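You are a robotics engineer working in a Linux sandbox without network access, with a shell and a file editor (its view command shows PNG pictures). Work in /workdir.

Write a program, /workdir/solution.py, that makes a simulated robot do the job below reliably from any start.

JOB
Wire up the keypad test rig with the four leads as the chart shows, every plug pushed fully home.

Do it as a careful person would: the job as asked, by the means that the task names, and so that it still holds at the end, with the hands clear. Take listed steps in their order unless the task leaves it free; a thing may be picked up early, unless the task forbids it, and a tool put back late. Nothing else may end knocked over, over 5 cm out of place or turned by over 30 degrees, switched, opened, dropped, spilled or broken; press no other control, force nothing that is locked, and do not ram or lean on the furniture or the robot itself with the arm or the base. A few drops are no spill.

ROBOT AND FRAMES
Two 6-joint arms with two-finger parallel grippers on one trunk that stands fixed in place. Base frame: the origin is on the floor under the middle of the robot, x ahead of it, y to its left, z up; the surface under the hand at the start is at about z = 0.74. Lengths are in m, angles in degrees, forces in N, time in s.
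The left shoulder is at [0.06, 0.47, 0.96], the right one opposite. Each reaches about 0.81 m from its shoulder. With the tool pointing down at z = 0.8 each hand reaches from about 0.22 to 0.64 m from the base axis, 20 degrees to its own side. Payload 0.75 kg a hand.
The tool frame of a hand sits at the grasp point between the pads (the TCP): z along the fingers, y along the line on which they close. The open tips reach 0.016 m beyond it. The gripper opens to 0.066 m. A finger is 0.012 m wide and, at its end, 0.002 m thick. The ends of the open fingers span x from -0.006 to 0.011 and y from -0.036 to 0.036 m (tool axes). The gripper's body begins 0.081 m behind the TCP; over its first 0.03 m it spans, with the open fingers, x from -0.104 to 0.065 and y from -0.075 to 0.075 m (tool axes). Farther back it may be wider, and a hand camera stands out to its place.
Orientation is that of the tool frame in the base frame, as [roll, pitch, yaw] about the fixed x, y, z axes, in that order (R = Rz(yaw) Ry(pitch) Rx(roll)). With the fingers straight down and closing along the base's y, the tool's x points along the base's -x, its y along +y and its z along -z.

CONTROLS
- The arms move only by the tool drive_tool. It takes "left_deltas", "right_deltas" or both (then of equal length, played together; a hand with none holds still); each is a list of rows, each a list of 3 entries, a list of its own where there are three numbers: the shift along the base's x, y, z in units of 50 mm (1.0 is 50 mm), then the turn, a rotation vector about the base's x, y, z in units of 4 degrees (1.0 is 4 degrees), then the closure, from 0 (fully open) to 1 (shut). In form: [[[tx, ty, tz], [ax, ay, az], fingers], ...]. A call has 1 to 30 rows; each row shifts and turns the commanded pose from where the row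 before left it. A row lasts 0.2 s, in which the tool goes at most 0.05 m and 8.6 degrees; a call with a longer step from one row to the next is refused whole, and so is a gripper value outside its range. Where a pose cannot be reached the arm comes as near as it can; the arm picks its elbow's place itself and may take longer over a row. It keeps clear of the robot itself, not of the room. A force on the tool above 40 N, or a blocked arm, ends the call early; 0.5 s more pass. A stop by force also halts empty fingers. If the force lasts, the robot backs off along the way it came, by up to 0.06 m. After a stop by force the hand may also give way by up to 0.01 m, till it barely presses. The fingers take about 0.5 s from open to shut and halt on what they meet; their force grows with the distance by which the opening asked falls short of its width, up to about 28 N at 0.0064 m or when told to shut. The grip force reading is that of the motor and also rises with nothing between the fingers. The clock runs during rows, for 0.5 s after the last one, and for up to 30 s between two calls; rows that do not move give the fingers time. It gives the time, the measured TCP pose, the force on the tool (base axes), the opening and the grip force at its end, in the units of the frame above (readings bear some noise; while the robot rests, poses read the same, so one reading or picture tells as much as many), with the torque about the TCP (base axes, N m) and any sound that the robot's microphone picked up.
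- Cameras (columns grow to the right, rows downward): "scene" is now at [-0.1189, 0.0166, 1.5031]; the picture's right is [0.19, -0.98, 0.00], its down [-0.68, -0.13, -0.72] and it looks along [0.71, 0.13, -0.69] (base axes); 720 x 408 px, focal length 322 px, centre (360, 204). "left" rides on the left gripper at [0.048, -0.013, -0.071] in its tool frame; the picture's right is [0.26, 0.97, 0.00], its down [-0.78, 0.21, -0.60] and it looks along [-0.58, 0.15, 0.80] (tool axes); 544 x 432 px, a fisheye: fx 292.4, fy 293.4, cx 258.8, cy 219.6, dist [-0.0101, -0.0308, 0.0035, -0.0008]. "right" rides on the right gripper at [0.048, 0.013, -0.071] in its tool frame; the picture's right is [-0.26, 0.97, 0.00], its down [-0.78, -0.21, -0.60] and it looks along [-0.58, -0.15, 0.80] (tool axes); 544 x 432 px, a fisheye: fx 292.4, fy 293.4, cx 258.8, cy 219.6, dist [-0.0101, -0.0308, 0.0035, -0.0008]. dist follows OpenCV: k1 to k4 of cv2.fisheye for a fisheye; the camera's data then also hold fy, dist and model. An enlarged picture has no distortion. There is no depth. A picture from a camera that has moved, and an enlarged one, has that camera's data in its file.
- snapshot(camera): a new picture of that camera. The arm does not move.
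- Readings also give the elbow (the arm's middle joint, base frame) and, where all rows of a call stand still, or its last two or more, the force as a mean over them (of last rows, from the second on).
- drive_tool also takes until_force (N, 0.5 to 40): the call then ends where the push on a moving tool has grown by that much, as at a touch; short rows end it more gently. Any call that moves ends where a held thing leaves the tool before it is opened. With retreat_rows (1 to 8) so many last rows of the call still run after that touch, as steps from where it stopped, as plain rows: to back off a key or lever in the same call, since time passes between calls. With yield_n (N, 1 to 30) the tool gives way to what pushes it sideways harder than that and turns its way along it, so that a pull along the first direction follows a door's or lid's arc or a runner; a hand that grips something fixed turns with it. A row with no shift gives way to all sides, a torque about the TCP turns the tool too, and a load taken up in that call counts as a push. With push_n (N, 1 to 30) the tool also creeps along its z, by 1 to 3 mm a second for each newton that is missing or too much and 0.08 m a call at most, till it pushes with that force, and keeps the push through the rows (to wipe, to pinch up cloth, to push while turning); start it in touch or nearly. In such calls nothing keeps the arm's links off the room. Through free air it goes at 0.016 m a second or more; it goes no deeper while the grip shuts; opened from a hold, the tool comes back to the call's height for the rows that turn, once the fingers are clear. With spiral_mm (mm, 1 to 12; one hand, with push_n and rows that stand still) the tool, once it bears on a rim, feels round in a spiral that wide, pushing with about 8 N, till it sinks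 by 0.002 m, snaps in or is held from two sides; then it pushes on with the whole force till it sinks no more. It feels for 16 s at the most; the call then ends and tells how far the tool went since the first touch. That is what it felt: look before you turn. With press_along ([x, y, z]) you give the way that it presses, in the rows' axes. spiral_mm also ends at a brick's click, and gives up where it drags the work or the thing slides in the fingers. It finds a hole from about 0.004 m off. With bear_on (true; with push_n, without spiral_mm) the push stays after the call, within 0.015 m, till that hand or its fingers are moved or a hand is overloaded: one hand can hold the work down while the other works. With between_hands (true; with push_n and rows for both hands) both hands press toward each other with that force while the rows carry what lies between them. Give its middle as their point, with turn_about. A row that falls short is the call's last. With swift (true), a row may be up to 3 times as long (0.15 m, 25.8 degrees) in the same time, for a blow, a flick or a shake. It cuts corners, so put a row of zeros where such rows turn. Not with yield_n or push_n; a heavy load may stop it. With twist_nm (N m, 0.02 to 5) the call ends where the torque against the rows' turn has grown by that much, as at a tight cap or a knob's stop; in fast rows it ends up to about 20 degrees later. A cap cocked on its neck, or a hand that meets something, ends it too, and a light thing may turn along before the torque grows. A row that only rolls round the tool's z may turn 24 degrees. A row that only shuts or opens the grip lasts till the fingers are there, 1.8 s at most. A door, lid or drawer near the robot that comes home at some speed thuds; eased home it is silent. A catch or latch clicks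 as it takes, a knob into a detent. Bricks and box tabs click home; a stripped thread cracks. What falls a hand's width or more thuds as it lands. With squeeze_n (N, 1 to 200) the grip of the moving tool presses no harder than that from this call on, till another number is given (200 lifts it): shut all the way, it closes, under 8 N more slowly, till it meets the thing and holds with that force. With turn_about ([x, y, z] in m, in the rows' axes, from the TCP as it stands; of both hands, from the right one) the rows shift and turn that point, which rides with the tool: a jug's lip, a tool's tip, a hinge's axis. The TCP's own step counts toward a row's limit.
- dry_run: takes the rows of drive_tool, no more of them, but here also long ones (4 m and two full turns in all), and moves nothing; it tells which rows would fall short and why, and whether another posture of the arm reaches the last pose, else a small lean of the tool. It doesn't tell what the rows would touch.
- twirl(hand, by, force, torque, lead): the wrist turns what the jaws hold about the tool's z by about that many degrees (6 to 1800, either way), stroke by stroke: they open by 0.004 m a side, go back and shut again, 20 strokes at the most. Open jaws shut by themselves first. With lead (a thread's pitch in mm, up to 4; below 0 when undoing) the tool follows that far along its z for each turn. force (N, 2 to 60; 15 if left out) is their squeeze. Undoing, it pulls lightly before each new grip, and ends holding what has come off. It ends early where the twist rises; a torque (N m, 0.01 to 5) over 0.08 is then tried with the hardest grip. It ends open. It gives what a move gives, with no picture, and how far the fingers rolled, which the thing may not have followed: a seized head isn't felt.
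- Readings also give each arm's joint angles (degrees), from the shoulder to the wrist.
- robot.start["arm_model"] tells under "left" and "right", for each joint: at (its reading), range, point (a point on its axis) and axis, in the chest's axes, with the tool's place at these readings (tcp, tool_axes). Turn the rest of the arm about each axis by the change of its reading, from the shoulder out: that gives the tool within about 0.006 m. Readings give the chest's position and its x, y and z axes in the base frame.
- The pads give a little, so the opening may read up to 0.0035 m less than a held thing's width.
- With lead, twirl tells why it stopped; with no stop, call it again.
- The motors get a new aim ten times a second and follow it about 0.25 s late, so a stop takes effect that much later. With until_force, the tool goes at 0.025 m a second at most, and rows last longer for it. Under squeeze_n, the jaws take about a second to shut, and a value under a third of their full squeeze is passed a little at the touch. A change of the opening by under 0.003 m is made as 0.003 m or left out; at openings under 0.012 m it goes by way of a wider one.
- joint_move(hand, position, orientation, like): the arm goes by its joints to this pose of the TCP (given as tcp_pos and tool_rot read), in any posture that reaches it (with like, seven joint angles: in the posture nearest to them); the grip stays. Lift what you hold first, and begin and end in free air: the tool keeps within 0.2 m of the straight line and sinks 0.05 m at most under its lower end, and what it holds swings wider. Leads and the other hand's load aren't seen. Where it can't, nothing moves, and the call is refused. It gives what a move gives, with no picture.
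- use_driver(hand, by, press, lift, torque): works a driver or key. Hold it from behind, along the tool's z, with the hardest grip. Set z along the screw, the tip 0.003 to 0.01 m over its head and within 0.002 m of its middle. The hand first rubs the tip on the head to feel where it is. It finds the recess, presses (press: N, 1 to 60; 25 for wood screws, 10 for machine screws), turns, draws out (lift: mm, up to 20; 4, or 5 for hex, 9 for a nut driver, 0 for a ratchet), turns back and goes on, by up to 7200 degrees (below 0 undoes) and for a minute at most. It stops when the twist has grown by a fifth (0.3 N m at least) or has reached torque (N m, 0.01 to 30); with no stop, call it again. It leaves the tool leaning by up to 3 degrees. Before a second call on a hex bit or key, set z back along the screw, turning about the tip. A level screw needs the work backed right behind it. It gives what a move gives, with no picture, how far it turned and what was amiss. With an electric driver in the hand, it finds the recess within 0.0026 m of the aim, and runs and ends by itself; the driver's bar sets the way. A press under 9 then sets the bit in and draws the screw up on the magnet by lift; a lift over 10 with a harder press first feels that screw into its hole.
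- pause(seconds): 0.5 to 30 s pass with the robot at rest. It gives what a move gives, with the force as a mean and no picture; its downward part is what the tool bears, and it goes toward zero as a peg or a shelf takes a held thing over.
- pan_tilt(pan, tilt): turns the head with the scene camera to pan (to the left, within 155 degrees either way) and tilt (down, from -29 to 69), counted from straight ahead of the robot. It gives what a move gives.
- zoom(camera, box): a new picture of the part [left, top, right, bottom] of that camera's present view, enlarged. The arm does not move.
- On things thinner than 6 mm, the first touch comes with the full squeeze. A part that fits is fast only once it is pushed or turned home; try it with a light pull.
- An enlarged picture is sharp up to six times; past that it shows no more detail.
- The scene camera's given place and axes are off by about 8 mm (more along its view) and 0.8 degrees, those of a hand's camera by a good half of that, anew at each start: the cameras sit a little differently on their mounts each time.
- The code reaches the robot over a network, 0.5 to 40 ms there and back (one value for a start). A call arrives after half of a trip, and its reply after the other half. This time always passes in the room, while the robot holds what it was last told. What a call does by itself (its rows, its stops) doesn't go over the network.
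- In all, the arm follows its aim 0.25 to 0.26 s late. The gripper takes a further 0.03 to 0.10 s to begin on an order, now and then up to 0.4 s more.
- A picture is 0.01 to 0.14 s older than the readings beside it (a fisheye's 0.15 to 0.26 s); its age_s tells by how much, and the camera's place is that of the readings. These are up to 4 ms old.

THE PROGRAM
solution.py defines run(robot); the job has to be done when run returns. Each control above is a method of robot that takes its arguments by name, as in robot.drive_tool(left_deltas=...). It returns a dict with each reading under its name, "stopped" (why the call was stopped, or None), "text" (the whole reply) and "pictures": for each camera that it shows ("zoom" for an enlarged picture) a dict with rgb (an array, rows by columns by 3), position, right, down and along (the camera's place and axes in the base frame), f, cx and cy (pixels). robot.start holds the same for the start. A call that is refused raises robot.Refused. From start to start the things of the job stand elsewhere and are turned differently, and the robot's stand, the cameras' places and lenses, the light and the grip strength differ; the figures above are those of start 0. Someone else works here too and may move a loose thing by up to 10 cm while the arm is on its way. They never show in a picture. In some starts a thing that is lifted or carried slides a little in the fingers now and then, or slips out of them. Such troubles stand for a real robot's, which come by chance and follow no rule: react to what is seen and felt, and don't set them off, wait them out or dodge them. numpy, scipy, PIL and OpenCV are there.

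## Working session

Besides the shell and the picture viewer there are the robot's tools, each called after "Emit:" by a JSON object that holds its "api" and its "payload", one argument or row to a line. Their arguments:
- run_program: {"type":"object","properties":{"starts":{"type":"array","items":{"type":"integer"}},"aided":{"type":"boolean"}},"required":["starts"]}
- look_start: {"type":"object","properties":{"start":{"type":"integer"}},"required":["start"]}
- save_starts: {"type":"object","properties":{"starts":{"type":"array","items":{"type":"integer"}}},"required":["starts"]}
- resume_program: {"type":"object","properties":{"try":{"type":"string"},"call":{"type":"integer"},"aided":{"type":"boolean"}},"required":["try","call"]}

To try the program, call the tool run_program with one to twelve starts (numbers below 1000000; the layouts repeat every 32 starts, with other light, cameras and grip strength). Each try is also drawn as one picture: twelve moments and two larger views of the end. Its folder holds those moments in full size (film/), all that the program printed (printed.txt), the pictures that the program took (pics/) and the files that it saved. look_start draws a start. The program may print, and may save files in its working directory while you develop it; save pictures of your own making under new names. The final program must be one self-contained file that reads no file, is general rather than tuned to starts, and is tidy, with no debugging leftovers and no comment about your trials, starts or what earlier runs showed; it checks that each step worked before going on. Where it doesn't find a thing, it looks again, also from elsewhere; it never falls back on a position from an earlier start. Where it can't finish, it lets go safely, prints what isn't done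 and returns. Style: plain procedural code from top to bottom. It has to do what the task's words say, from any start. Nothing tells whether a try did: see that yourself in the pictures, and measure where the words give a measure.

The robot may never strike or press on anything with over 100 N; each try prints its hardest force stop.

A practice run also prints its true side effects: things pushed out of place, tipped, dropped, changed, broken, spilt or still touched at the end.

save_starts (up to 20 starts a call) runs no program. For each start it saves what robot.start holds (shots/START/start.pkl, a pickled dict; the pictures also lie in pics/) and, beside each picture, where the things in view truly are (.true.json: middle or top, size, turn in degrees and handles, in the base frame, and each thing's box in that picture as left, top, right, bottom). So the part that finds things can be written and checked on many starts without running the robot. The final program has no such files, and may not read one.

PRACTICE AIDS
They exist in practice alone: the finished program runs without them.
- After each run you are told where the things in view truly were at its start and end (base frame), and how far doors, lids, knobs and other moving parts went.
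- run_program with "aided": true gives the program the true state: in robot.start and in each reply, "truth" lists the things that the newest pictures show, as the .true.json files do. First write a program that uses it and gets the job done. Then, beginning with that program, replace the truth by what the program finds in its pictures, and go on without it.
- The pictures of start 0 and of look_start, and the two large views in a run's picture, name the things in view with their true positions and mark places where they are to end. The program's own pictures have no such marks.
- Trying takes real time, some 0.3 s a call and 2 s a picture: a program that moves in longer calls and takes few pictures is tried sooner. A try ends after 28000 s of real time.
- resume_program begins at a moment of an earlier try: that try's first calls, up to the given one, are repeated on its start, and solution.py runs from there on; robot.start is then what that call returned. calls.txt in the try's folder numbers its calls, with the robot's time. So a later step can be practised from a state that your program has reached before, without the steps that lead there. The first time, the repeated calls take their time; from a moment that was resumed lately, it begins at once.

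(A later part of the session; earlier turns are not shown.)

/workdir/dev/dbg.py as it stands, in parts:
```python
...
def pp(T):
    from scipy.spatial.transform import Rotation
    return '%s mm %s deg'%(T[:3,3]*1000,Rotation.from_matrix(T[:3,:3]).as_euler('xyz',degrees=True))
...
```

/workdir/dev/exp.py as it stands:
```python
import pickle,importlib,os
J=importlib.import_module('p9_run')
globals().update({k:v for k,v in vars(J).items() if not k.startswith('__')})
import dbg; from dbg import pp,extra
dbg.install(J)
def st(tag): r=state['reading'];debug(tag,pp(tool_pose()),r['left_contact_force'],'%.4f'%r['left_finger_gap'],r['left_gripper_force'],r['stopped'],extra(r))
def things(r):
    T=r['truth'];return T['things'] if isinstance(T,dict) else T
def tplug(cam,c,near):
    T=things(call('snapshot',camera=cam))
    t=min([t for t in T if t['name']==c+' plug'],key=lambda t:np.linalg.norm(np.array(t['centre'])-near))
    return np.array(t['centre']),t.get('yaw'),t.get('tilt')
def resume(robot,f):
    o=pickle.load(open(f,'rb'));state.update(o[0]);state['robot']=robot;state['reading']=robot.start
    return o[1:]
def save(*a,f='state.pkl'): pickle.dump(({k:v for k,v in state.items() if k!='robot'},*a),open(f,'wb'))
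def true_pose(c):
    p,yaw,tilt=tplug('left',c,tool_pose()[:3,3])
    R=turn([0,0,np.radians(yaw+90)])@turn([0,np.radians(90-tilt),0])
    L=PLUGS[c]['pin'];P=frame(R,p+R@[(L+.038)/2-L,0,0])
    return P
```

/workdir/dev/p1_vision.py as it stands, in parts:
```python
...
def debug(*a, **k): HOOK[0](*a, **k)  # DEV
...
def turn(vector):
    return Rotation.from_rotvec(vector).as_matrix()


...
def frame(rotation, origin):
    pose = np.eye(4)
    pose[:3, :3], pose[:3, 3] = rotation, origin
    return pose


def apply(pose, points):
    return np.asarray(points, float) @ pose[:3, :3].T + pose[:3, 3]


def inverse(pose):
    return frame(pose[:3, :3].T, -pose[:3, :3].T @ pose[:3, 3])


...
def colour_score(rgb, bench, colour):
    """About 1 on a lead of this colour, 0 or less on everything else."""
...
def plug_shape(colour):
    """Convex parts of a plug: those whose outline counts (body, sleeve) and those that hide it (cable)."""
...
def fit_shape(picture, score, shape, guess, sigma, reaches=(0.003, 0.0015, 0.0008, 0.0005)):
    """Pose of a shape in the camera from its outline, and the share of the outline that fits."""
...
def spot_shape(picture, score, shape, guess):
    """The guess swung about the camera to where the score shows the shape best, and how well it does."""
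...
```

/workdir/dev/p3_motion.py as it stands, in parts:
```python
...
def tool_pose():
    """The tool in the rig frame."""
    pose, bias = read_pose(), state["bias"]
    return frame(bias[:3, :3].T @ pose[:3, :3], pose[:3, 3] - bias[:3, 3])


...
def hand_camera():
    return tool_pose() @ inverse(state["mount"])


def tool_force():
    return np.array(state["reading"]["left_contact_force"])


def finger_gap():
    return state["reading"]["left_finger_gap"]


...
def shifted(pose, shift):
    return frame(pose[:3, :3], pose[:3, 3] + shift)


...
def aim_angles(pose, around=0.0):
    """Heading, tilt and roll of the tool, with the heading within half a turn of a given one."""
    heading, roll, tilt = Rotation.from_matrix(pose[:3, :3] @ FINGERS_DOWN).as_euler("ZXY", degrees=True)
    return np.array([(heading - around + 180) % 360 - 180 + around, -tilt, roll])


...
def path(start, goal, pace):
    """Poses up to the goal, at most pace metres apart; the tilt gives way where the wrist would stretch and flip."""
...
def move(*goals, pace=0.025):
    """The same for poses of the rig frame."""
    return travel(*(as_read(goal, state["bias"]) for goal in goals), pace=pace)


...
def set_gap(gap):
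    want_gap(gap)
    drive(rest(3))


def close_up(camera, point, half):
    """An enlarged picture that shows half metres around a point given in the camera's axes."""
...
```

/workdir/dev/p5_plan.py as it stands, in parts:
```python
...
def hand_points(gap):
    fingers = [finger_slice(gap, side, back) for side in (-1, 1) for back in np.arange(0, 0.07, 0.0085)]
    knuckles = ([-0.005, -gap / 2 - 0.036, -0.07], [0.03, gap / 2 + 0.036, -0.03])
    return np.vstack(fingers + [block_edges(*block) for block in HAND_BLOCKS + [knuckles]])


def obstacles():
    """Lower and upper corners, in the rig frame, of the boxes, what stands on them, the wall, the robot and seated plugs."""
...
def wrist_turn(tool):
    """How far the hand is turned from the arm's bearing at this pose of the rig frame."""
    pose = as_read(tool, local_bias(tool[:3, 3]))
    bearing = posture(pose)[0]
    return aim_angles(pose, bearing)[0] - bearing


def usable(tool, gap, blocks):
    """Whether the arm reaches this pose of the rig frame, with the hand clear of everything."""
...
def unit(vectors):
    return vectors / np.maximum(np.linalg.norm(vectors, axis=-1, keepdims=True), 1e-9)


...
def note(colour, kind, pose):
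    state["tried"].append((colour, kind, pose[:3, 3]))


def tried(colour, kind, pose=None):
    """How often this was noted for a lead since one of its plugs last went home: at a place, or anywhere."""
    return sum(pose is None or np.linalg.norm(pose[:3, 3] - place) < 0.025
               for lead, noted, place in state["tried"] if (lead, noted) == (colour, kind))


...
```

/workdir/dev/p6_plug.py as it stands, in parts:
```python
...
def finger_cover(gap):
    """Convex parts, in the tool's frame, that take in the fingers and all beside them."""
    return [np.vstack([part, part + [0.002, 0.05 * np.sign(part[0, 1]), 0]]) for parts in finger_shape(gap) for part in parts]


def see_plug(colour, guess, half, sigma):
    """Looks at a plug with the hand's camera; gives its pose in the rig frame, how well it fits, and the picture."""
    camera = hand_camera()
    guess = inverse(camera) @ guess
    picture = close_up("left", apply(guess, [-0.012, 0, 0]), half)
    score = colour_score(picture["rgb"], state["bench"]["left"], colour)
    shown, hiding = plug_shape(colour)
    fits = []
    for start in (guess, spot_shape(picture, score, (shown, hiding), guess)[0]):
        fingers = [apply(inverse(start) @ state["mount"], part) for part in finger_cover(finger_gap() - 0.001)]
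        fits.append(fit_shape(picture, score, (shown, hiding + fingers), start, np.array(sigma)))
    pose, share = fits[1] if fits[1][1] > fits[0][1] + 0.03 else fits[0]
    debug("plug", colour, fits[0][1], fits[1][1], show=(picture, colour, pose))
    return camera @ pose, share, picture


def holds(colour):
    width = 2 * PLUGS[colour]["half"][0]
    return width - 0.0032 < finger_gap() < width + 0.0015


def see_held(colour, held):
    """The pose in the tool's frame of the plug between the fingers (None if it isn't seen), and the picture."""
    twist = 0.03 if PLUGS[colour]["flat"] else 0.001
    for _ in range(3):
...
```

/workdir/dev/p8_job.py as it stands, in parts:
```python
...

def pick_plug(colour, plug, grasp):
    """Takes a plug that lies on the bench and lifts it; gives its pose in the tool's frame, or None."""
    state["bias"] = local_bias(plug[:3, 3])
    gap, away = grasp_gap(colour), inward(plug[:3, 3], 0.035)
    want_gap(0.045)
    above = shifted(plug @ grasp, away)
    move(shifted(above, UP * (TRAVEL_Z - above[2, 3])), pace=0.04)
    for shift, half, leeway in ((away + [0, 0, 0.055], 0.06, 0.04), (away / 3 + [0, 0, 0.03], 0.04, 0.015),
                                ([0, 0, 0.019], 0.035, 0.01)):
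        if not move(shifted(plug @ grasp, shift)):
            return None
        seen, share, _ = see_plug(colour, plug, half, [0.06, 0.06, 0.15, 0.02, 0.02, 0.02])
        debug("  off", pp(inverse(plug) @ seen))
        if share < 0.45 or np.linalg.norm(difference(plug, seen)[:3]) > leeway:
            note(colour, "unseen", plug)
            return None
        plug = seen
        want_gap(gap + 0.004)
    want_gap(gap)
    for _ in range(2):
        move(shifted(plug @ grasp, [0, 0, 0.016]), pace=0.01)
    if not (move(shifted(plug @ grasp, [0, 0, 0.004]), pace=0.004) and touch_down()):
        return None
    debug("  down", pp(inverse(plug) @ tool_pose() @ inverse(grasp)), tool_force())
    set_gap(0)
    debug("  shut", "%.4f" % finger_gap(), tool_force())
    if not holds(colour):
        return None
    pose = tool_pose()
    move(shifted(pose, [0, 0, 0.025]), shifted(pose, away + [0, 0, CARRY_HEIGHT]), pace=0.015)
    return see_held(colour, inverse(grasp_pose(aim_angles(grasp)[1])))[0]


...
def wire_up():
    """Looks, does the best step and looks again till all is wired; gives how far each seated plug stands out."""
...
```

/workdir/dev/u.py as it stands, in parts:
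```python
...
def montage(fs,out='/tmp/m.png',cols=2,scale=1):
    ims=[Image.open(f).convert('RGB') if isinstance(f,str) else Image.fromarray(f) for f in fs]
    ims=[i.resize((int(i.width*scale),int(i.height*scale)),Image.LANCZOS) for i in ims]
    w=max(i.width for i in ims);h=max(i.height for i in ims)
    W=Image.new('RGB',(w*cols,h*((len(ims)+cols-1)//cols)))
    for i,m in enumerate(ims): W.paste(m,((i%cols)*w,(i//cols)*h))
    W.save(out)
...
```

View /tmp/m.png

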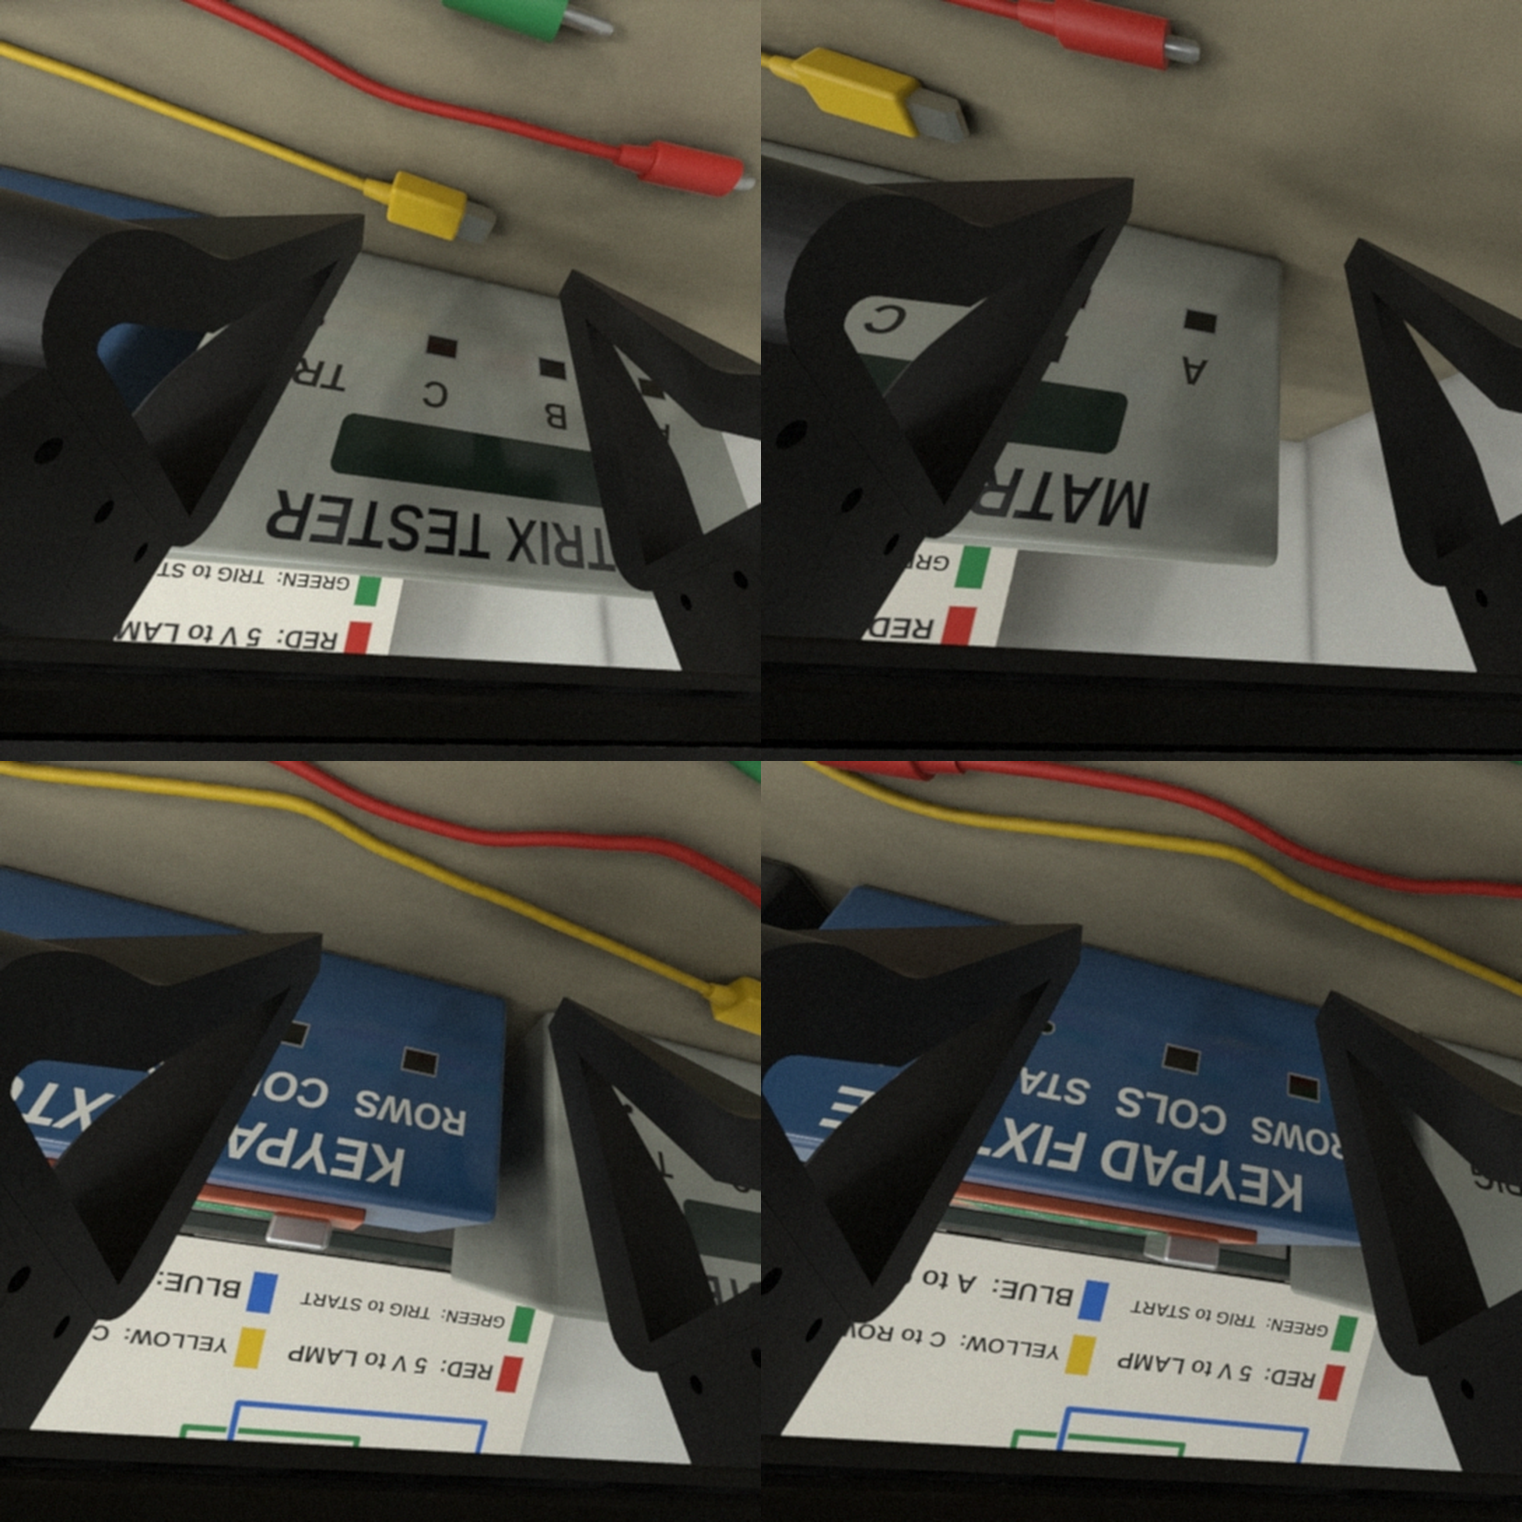

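```bash
cd /workdir/dev; mkdir -p old7; cp p*.py old7/; python - <<'E'
import re
s=open('p6_plug.py').read()
old=s[s.index('def see_plug('):s.index('def holds(')]
new='''def see_plug(colour, guess, half, sigma, loose=False):
    """Looks at a plug with the hand's camera; gives its pose in the rig frame, how well it fits, and the picture.

    A loose flat plug may also stand on its edge; it is then given as if it lay flat.
    """
    camera = hand_camera()
    guess = inverse(camera) @ guess
    picture = close_up("left", apply(guess, [-0.012, 0, 0]), half)
    score = colour_score(picture["rgb"], state["bench"]["left"], colour)
    pose, share = guess, -1.0
    for roll in (0, np.pi / 2) if loose and PLUGS[colour]["flat"] else (0,):
        shown, hiding = ([part @ turn(roll * AHEAD) for part in parts] for parts in plug_shape(colour))
        for start in (guess, spot_shape(picture, score, (shown, hiding), guess)[0]):
            fingers = [apply(inverse(start) @ state["mount"], part) for part in finger_cover(finger_gap() - 0.001)]
            fit = fit_shape(picture, score, (shown, hiding + fingers), start, np.array(sigma))
            debug("  fit", roll, fit[1])
            if fit[1] > share + 0.03:
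                pose, share = fit
        if share > 0.8:
            break
    debug("plug", colour, share, show=(picture, colour, pose))
    return camera @ pose, share, picture


'''
s=s.replace(old,new)
s=s.replace('''def holds(colour):
    width = 2 * PLUGS[colour]["half"][0]
    return width - 0.0032 < finger_gap() < width + 0.0015
''','''def holds(colour):
    width = 2 * PLUGS[colour]["half"][0]
    return width - 0.0028 < finger_gap() < width + 0.0015


def holds_on_edge(colour):
    return not holds(colour) and abs(finger_gap() - 2 * PLUGS[colour]["half"][1]) < 0.003
''')
open('p6_plug.py','w').write(s)
E
grep -ah "shut 0" ../runs/0[456]*/log.txt | awk '{print $3}' | sort | uniq -c
```

```text
      1 0.0000
      2 0.0102
      6 0.0103
     38 0.0104
     22 0.0105
     89 0.0106
     70 0.0107
     14 0.0108
     24 0.0109
     11 0.0110
      2 0.0118
      6 0.0120
      2 0.0147
     34 0.0148
     44 0.0149
     49 0.0150
     14 0.0151
      8 0.0152
      2 0.0153
      2 0.0160
      1 0.0166
```

```bash
cd /workdir/dev; python - <<'E'
s=open('p8_job.py').read()
s=s.replace('''        seen, share, _ = see_plug(colour, plug, half, [0.06, 0.06, 0.15, 0.02, 0.02, 0.02])''','''        seen, share, _ = see_plug(colour, plug, half, [0.06, 0.06, 0.15, 0.02, 0.02, 0.02], loose=True)''')
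s=s.replace('''def pick_plug(colour, plug, grasp):''','''def lay_flat(colour):
    """Leans the hand, which has a plug on its edge, so far to one side that the plug falls flat when it is let go."""
    pose, blocks = tool_pose(), obstacles()
    side = (-1) ** tried(colour, "roll")
    side *= state.get("side", 1)  # DEV
    note(colour, "roll", pose)
    for shift, swing in sorted(itertools.product((0.02, 0.05, 0.1), range(-120, 121, 20)), key=lambda way: 500 * way[0] + abs(way[1])):
        tool = frame(aim(aim_angles(pose)[0] + swing, 0, 52 * side), pose[:3, 3] + shift * unit([BENCH_MIDDLE, 0.1, pose[2, 3]] - pose[:3, 3]))
        tool = shifted(tool, UP * (0.006 - SOCKET_HEIGHT - apply(tool, hand_points(0.013))[:, 2].min()))
        if usable(tool, 0.03, blocks) and abs(wrist_turn(tool) - wrist_turn(pose)) < 150:
            debug("* step roll", colour, shift, swing, side, pp(tool))
            move(shifted(pose, 0.04 * UP), shifted(tool, 0.04 * UP), pace=0.015)
            for height in (0.015, 0.004, 0.0):
                move(shifted(tool, height * UP), pace=0.008)
            debug("  rolled", pp(tool_pose()), tool_force())
            set_gap(0.02)
            move(shifted(tool, 0.008 * UP - 0.03 * tool[:3, 2]), shifted(frame(aim(aim_angles(tool)[0], 0), tool[:3, 3]), 0.07 * UP), pace=0.01)
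            return


def pick_plug(colour, plug, grasp):''')
s=s.replace('''    if not holds(colour):
        return None
    pose = tool_pose()
    move(shifted(pose, [0, 0, 0.025])''','''    if not holds(colour):
        if holds_on_edge(colour):
            lay_flat(colour)
        return None
    pose = tool_pose()
    move(shifted(pose, [0, 0, 0.025])''')
open('p8_job.py','w').write(s)
E
cat > /workdir/solution.py <<'E'
import sys; sys.path.insert(0,'/workdir/dev')
from exp import *
import p8_job
def run(robot):
    resume(robot,'/workdir/runs/061_start67/s079.pkl')
    state['tried']=[]
    p8_job.MOST_STEPS=4
    print(wire_up())
E
```

```text
(no output)
```

Emit:
{"api": "resume_program", "payload": {
  "try": "061_start67",
  "call": 432
}}

```text
start 67: the program ran to its end; ended at 823 s after 125 calls; force stops 0; side effects: none; picture: runs/062_start67/film.png
truly, at the start (base frame, m): red lead middle [0.402, 0.269, 0.743]; red plug middle [0.395, 0.45, 0.746], turned 5.0 degrees; red plug middle [0.414, 0.088, 0.746], turned -170.0 degrees; yellow lead middle [0.422, 0.134, 0.743]; yellow plug middle [0.436, 0.372, 0.746], turned -4.0 degrees; yellow plug middle [0.41, -0.104, 0.746], turned 177.0 degrees; green lead middle [0.375, 0.142, 0.743]; green plug middle [0.372, 0.381, 0.746], turned 1.0 degrees; green plug middle [0.378, -0.097, 0.746], turned -179.0 degrees; blue lead middle [0.262, 0.185, 0.742]; blue plug middle [0.261, 0.459, 0.746], turned 0.0 degrees; blue plug middle [0.263, -0.088, 0.746], turned -180.0 degrees
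truly, at the end (base frame, m): red lead middle [0.394, 0.08, 0.782]; red plug middle [0.461, 0.087, 0.785], turned -90.0 degrees; red plug middle [0.461, -0.004, 0.785], turned 89.0 degrees; yellow lead middle [0.348, 0.273, 0.752]; yellow plug middle [0.316, 0.387, 0.749], turned 150.0 degrees; yellow plug middle [0.459, 0.086, 0.749], turned -59.0 degrees; green lead middle [0.391, 0.217, 0.774]; green plug middle [0.463, 0.337, 0.785], turned -90.0 degrees; green plug middle [0.463, 0.139, 0.785], turned -90.0 degrees; blue lead middle [0.343, 0.341, 0.755]; blue plug middle [0.462, 0.493, 0.785], turned -90.0 degrees; blue plug middle [0.462, 0.191, 0.785], turned -90.0 degrees; top frame middle [0.41, -0.342, 0.761], turned -90.0 degrees; green membrane middle [0.41, -0.43, 0.757], turned -90.0 degrees; parts rest middle [0.41, -0.43, 0.748], turned -90.0 degrees; blue dome sheet middle [0.41, -0.518, 0.759], turned -90.0 degrees
{'TRIG': np.float64(-0.0003832822075204856), 'START': np.float64(-0.00021780616307354173), 'LAMP': np.float64(-0.0003188077979411341), '5 V': np.float64(-0.000388620351644442), 'A': np.float64(-0.00019050859138192155), 'COLS': np.float64(0.0003562376917589649)}
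```

```bash
cd /workdir; cut -c1-200 runs/062_start67/log.txt | grep -v "   push\|  at " | head -120
```

```text
 611.2  outs {'TRIG': np.float64(-0.5), 'START': np.float64(-0.2), 'LAMP': np.float64(-0.3), '5 V': np.float64(-0.4), 'A': np.float64(-0.1), 'COLS': np.float64(0.4)}
 611.2 #001 survey call 436
 611.2    options yellow [(array([-210.17,  -67.44]), -120), (array([ -63.59, -271.14]), -113)] 0 [(1.7, 'connect'), (11.6, 'tug')]
 611.2  * step yellow connect 1.69 [-210.17  -67.44] [ 0. 20.  0.] C [-229.55  283.45]
 620.3    fit 0 0.18
 620.3    fit 0 0.60
 620.3    fit 1.57 0.87
 620.3    fit 1.57 0.99
 620.3 #002 plug yellow 0.99
 620.3    off [-8.62  4.11 -4.3 ] mm [-0.44  3.16  3.84] deg
 621.9    fit 0 0.52
 621.9    fit 0 0.54
 621.9    fit 1.57 0.94
 621.9    fit 1.57 0.97
 621.9 #003 plug yellow 0.97
 621.9    off [0.91 1.2  1.05] mm [-0.4   1.73 -0.15] deg
 623.3    fit 0 0.48
 623.3    fit 0 0.48
 623.3    fit 1.57 1.00
 623.3    fit 1.57 1.00
 623.3 #004 plug yellow 1.00
 623.3    off [1.25 0.01 0.33] mm [-0.11 -1.17  0.03] deg
 629.4    touch 4.10 [-194.87  -46.13  -28.44] [-2.3  3.8  5.6]
 631.3    touch 0.00 [-194.87  -46.13  -28.44] [-2.2  3.6  6.3]
 631.3    down [-1.57 -1.87 -1.07] mm [-0.33 -0.17 -0.1 ] deg [-2.2  3.6  6.3]
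 632.6    shut 0.0120 [-5.4  4.6  3.7]
 632.6  * step roll yellow 0.05 100 1 [-176.61    1.06  -22.7 ] mm [128.     0.   163.44] deg
 644.3    rolled [-176.47    0.77  -22.94] mm [128.15   0.17 163.41] deg [-0.3 -0.4  3. ]
 649.4  * FAILED
 655.6  outs {'TRIG': np.float64(-0.5), 'START': np.float64(-0.2), 'LAMP': np.float64(-0.3), '5 V': np.float64(-0.4), 'A': np.float64(-0.1), 'COLS': np.float64(0.4)}
 655.6 #005 survey call 462
 655.6    options yellow [(array([-154.18,   -8.39]), -50), (array([ -63.2, -272.1]), -108)] 0 [(4.3, 'connect'), (11.6, 'tug')]
 655.6  * step yellow connect 4.28 [-154.18   -8.39] [-15.  20. -16.] C [-203.83  287.32]
 663.3    fit 0 0.00
 663.3    fit 0 0.74
 663.3    fit 1.57 0.00
 663.3    fit 1.57 0.54
 663.3 #006 plug yellow 0.74
 663.3    off [-4.69 18.15 -4.23] mm [3.89 4.33 0.03] deg
 664.8    fit 0 0.63
 664.8    fit 0 0.63
 664.8    fit 1.57 0.52
 664.8    fit 1.57 0.52
 664.8 #007 plug yellow 0.63
 664.8    off [ 3.9  -1.8  -2.14] mm [ 0.89 -0.26  0.42] deg
 666.3    fit 0 0.62
 666.3    fit 0 0.63
 666.3    fit 1.57 0.53
 666.3    fit 1.57 0.55
 666.3 #008 plug yellow 0.62
 666.3    off [ 0.91 -0.88  1.15] mm [-0.46  0.08 -0.22] deg
 672.3    touch 0.80 [-151.82   16.68  -26.09] [-3.   1.1  4.6]
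 672.3    down [-0.99 -0.88  4.23] mm [-0.17 -0.19 -0.28] deg [-3.   1.1  4.6]
 673.6    shut 0.0149 [-0.3  2.2  7. ]
 675.8    fit 0 1.00
 675.8    fit 0 1.00
 675.8 #009 plug yellow 1.00
 675.8    held [ 0.    0.17 -1.23] mm [ 1.89 -7.6  -0.88] deg
 680.5    pull 277.07 [-54.81 225.15   5.08] [-64.12  14.25 -13.21] [ 7.2 -6.9 -5.3]
 685.0    pull 231.78 [-47.91 194.45   2.08] [-64.15  14.45 -13.1 ] [ 7.1 -5.6 -5.1]
 689.5    pull 200.27 [-41.51 166.25   1.28] [-64.2   14.65 -13.09] [ 7.1 -4.6 -4.2]
 694.1    pull 171.35 [-34.11 138.55   0.28] [-64.18  14.77 -13.27] [ 7.3 -4.2 -3.9]
 698.6    pull 142.68 [-28.01 111.75  -1.32] [-64.07  14.99 -13.33] [ 7.6 -3.3 -4.1]
 703.1    pull 115.21 [-21.61  85.55  -0.92] [-64.19  15.09 -13.34] [ 7.9 -3.6 -4.3]
 707.7    pull 88.24 [-10.71  41.55  -1.12] [-64.12  15.2  -13.32] [ 6.2 -1.7 -4.6]
 710.2    pull 42.92 [-4.11 14.05 -0.62] [-64.15  15.3  -13.31] [ 6.9 -1.  -4.7]
 717.6    fit 0 0.86
 717.6    fit 0 0.84
 717.6 #010 plug yellow 0.86
 717.6    held [-0.87 -0.06 -1.03] mm [ 1.38 -6.33 -0.48] deg
 717.6    socket 0.87 [2.   1.65]
 717.6    miss [-38.76  -2.07  -4.01] [-51.75 221.89  -3.58] mm [-0.41  1.55  0.35] deg TRUE None
 721.5    fit 0 0.65
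 721.5    fit 0 0.64
 721.5 #011 plug yellow 0.65
 721.5    held [-3.97 -1.46  5.99] mm [  4.1  -20.13  -3.34] deg
 721.5    fit 0 0.70
 721.5    fit 0 0.70
 721.5 #012 plug yellow 0.70
 721.5    held [-4.04 -1.82  6.24] mm [  5.4  -22.13  -4.34] deg
 721.5    socket 0.88 [-0.08 -0.44]
 721.5    miss [-23.    -1.82  12.17] [-35.48 222.86   8.64] mm [  3.48 -16.13  -2.98] deg TRUE None
 723.8  * FAILED
 727.7    touch 14.10 [-141.64  225.83  -23.95] [-3.3  1.2  2.8]
 729.6    touch 2.20 [-140.14  225.23  -26.15] [-6.6  1.6  6.9]
 731.6    touch 0.90 [-139.64  225.03  -27.05] [-9.5  2.3  9.2]
 734.6  outs {'TRIG': np.float64(-0.4), 'START': np.float64(-0.3), 'LAMP': np.float64(-0.3), '5 V': np.float64(-0.4), 'A': np.float64(8.9), 'COLS': np.float64(0.4)}
 734.6  * step again A 8.91
 740.6    fit 0 1.00
 740.6    fit 0 1.00
 740.6 #013 plug blue 1.00
 742.8    fit 0 1.00
 742.8    fit 0 1.00
 742.8 #014 plug blue 1.00
 744.4    fit 0 1.00
 744.4    fit 0 1.00
 744.4 #015 plug blue 1.00
 745.7    fit 0 1.00
 745.7    fit 0 1.00
 745.7 #016 plug blue 1.00
 774.6  * pushed A False [12.41 -1.26 -1.55] 21.35 1
 783.0  outs {'TRIG': np.float64(-0.5), 'START': np.float64(-0.3), 'LAMP': np.float64(-0.3), '5 V': np.float64(-0.4), 'A': np.float64(-0.1), 'COLS': np.float64(0.4)}
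 783.0 #017 survey call 534
 783.0    options yellow [(array([-134.35,  227.24]), -70), (array([-10.58, -90.75]), -67)] 0 [(6.6, 'connect'), (11.0, 'tug')]
 783.0  * step yellow connect 6.61 [-134.35  227.24] [ 0. 20.  0.] C [-213.32  382.1 ]
 790.5    fit 0 0.20
 790.5    fit 0 0.59
 790.5    fit 1.57 0.17
 790.5    fit 1.57 0.95
 790.5 #018 plug yellow 0.95
 790.5    off [-17.29   5.78  -5.36] mm [0.36 3.95 4.66] deg
 792.1    fit 0 0.48
 792.1    fit 0 0.49
 792.1    fit 1.57 1.00
 792.1    fit 1.57 1.00
 792.1 #019 plug yellow 1.00
 792.1    off [ 1.83  0.1  -1.66] mm [0.24 0.91 0.06] deg
 793.5    fit 0 0.56
 793.5    fit 0 0.66
 793.5    fit 1.57 0.99
```

```bash
cd /workdir/dev; cut -c1-200 ../runs/062_start67/log.txt | grep -v "   push\|  at " | tail -22; python -c "
from u import *
r='../runs/062_start67/'
montage([r+'m001.png',r+'m005.png',r+'m017.png'],cols=1,out='/tmp/a.png',scale=1.4)
montage([r+'d%03d.jpg'%k for k in (6,7,8,10,11,19)],cols=3,scale=.9)
"
```

```text
 790.5 #018 plug yellow 0.95
 790.5    off [-17.29   5.78  -5.36] mm [0.36 3.95 4.66] deg
 792.1    fit 0 0.48
 792.1    fit 0 0.49
 792.1    fit 1.57 1.00
 792.1    fit 1.57 1.00
 792.1 #019 plug yellow 1.00
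 792.1    off [ 1.83  0.1  -1.66] mm [0.24 0.91 0.06] deg
 793.5    fit 0 0.56
 793.5    fit 0 0.66
 793.5    fit 1.57 0.99
 793.5    fit 1.57 0.99
 793.5 #020 plug yellow 0.99
 793.5    off [ 0.86 -0.49 -0.03] mm [ 0.16 -0.19 -0.05] deg
 799.6    touch 5.40 [-141.43  259.38  -32.67] [-3.6 -0.2  2.2]
 801.5    touch -0.20 [-140.13  259.68  -32.47] [-4.2  0.9 10.9]
 801.5    down [ 0.4   1.87 -1.12] mm [ 0.06 -0.11 -0.09] deg [-4.2  0.9 10.9]
 802.9    shut 0.0120 [-6.4  0.4 11.1]
 802.9  * step roll yellow 0.02 60 -1 [-141.25  239.18  -22.7 ] mm [-128.     -0.    175.09] deg
 812.8    rolled [-139.43  241.08  -22.37] mm [-127.87    0.27  175.22] deg [-4.7 -1.3  5. ]
 817.9  * FAILED
 823.1  outs {'TRIG': np.float64(-0.4), 'START': np.float64(-0.2), 'LAMP': np.float64(-0.3), '5 V': np.float64(-0.4), 'A': np.float64(-0.2), 'COLS': np.float64(0.4)}
```

View /tmp/a.png

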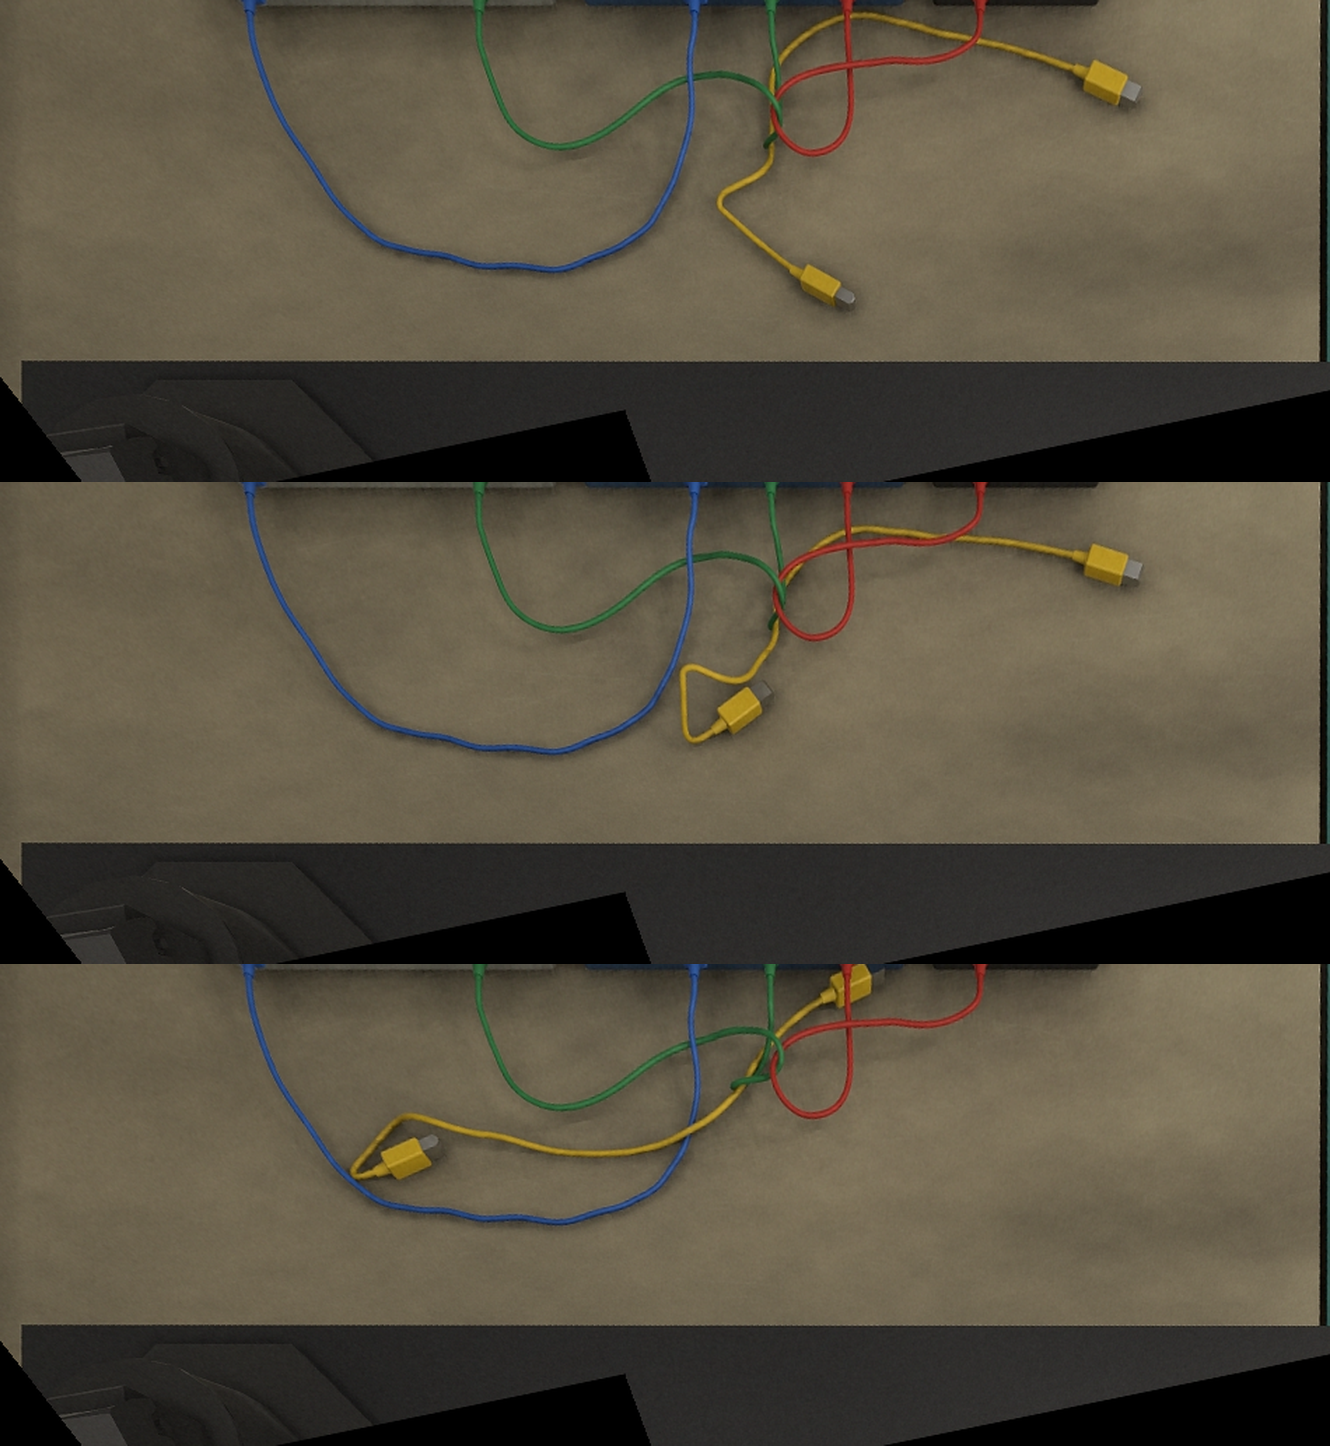

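View /tmp/m.png

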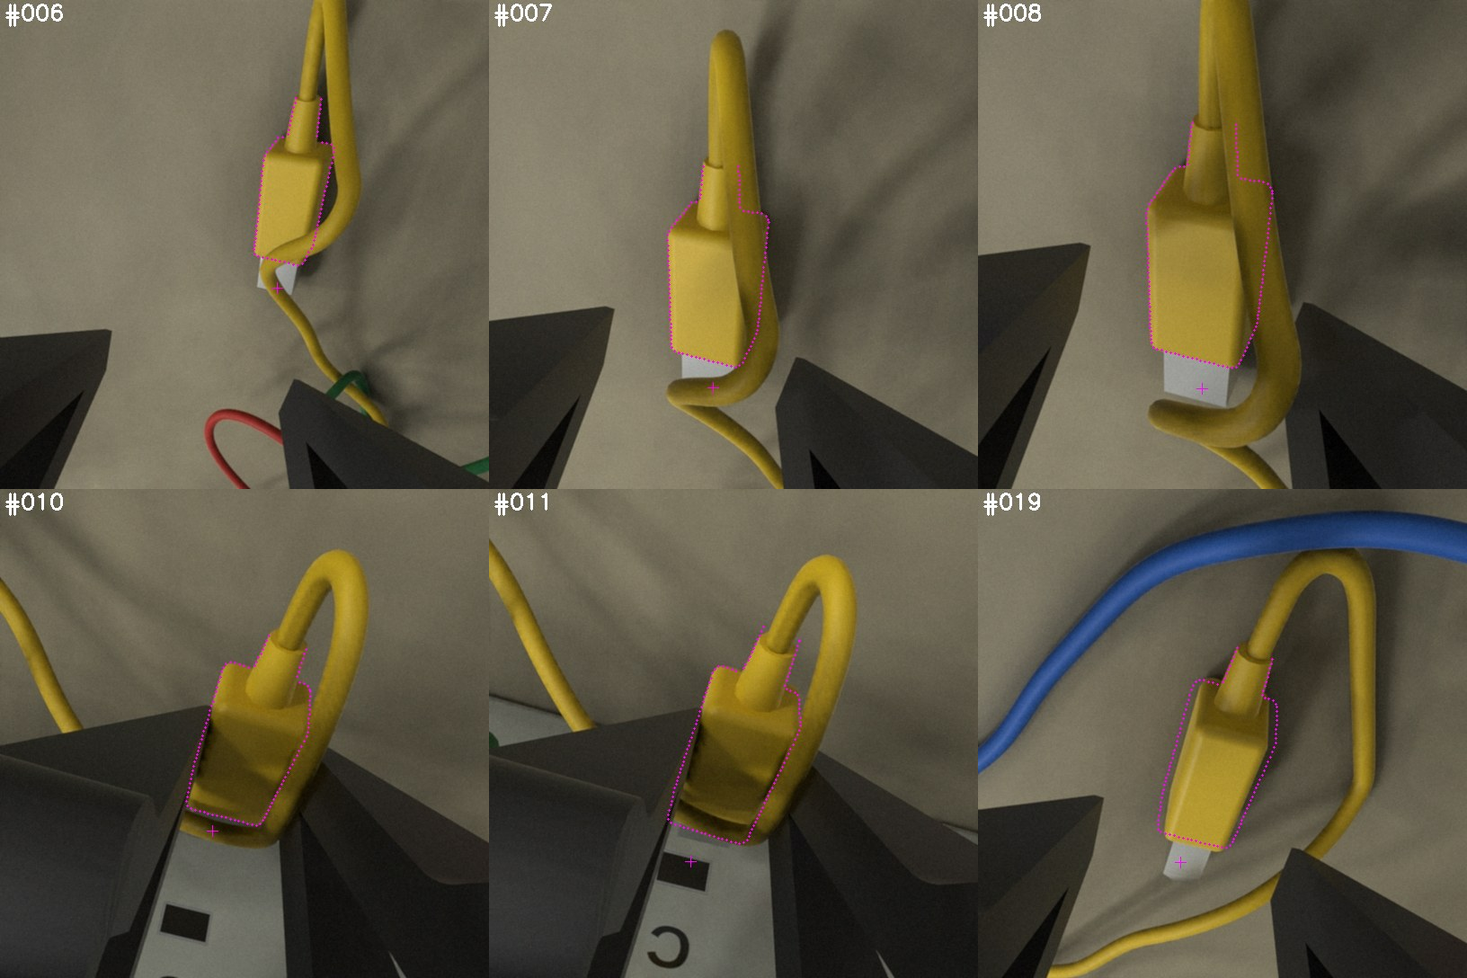

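```bash
cd /workdir/dev; sed -n 276,297p ../runs/061_start67/log.txt | cut -c1-200; python -c "
from u import *
r='../runs/061_start67/'
montage([r+'m%03d.png'%k for k in (17,21,29,37,45,53,57,67)],cols=2,out='/tmp/a.png',scale=1)
"
```

```text
 376.4  outs {'TRIG': np.float64(-0.5), 'START': np.float64(-0.2), 'LAMP': np.float64(-0.4), '5 V': np.float64(-0.4)}
 376.4 #053 survey call 281
 376.4    options yellow [(array([-195.07,   14.46]), 99), (array([ -63.34, -269.58]), -112)] 0 [(11.7, 'connect'), (7.0, 'tug')]
 376.4    options blue [(array([-214.7 ,  306.64]), 90), (array([-212.99, -266.14]), -90)] 0 [(4.0, 'connect'), (9.4, 'connect')]
 376.4  * step yellow tug 6.99 [-163.25  -76.61] [-180.   22.    0.] 0.02 [-100.89   58.97]
 383.7 #054   cable 25
 385.1 #055   cable 25
 389.6    touch 6.60 [-162.07  -67.93  -23.64] [-4.5  7.7  4.8]
 391.5    touch 0.00 [-161.97  -67.93  -23.64] [-3.7  6.4  4.2]
 391.5 #056   cable 25
 391.5    aside -1.34 [-53.13  20.77   0.28] [-161.97  -67.93  -23.64] [-3.7  6.4  4.2]
 394.8    touch 0.30 [-161.27  -69.03  -23.74] [-0.5  2.8  2.6]
 395.5    preload [-161.37  -69.33  -23.94] [1.1 1.9 4. ]
 396.9    cable gap 0.0024 [-160.27  -68.43  -24.04] [1.2 0.8 3.9]
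 402.8    carried 0.0022
 404.8    touch 16.40 [-107.37   58.57  -24.64] [-5.   3.9  4.2]
 406.7    touch 6.80 [-107.57   58.87  -31.44] [-5.7  4.3 10.3]
 408.6    touch 0.00 [-107.57   58.77  -31.44] [-6.6  4.   8.5]
 415.8  outs {'TRIG': np.float64(-0.6), 'START': np.float64(-0.2), 'LAMP': np.float64(-0.4), '5 V': np.float64(-0.4)}
 415.8 #057 survey call 305
 415.8    options yellow [(array([-217.44,  -17.5 ]), -140), (array([ -63.65, -271.16]), -113)] 0 [(2.5, 'connect'), (16.6, 'tug')]
 415.8    options blue [(array([-214.69,  306.62]), 90), (array([-212.8 , -266.06]), -89)] 0 [(4.0, 'connect'), (9.4, 'connect')]
```

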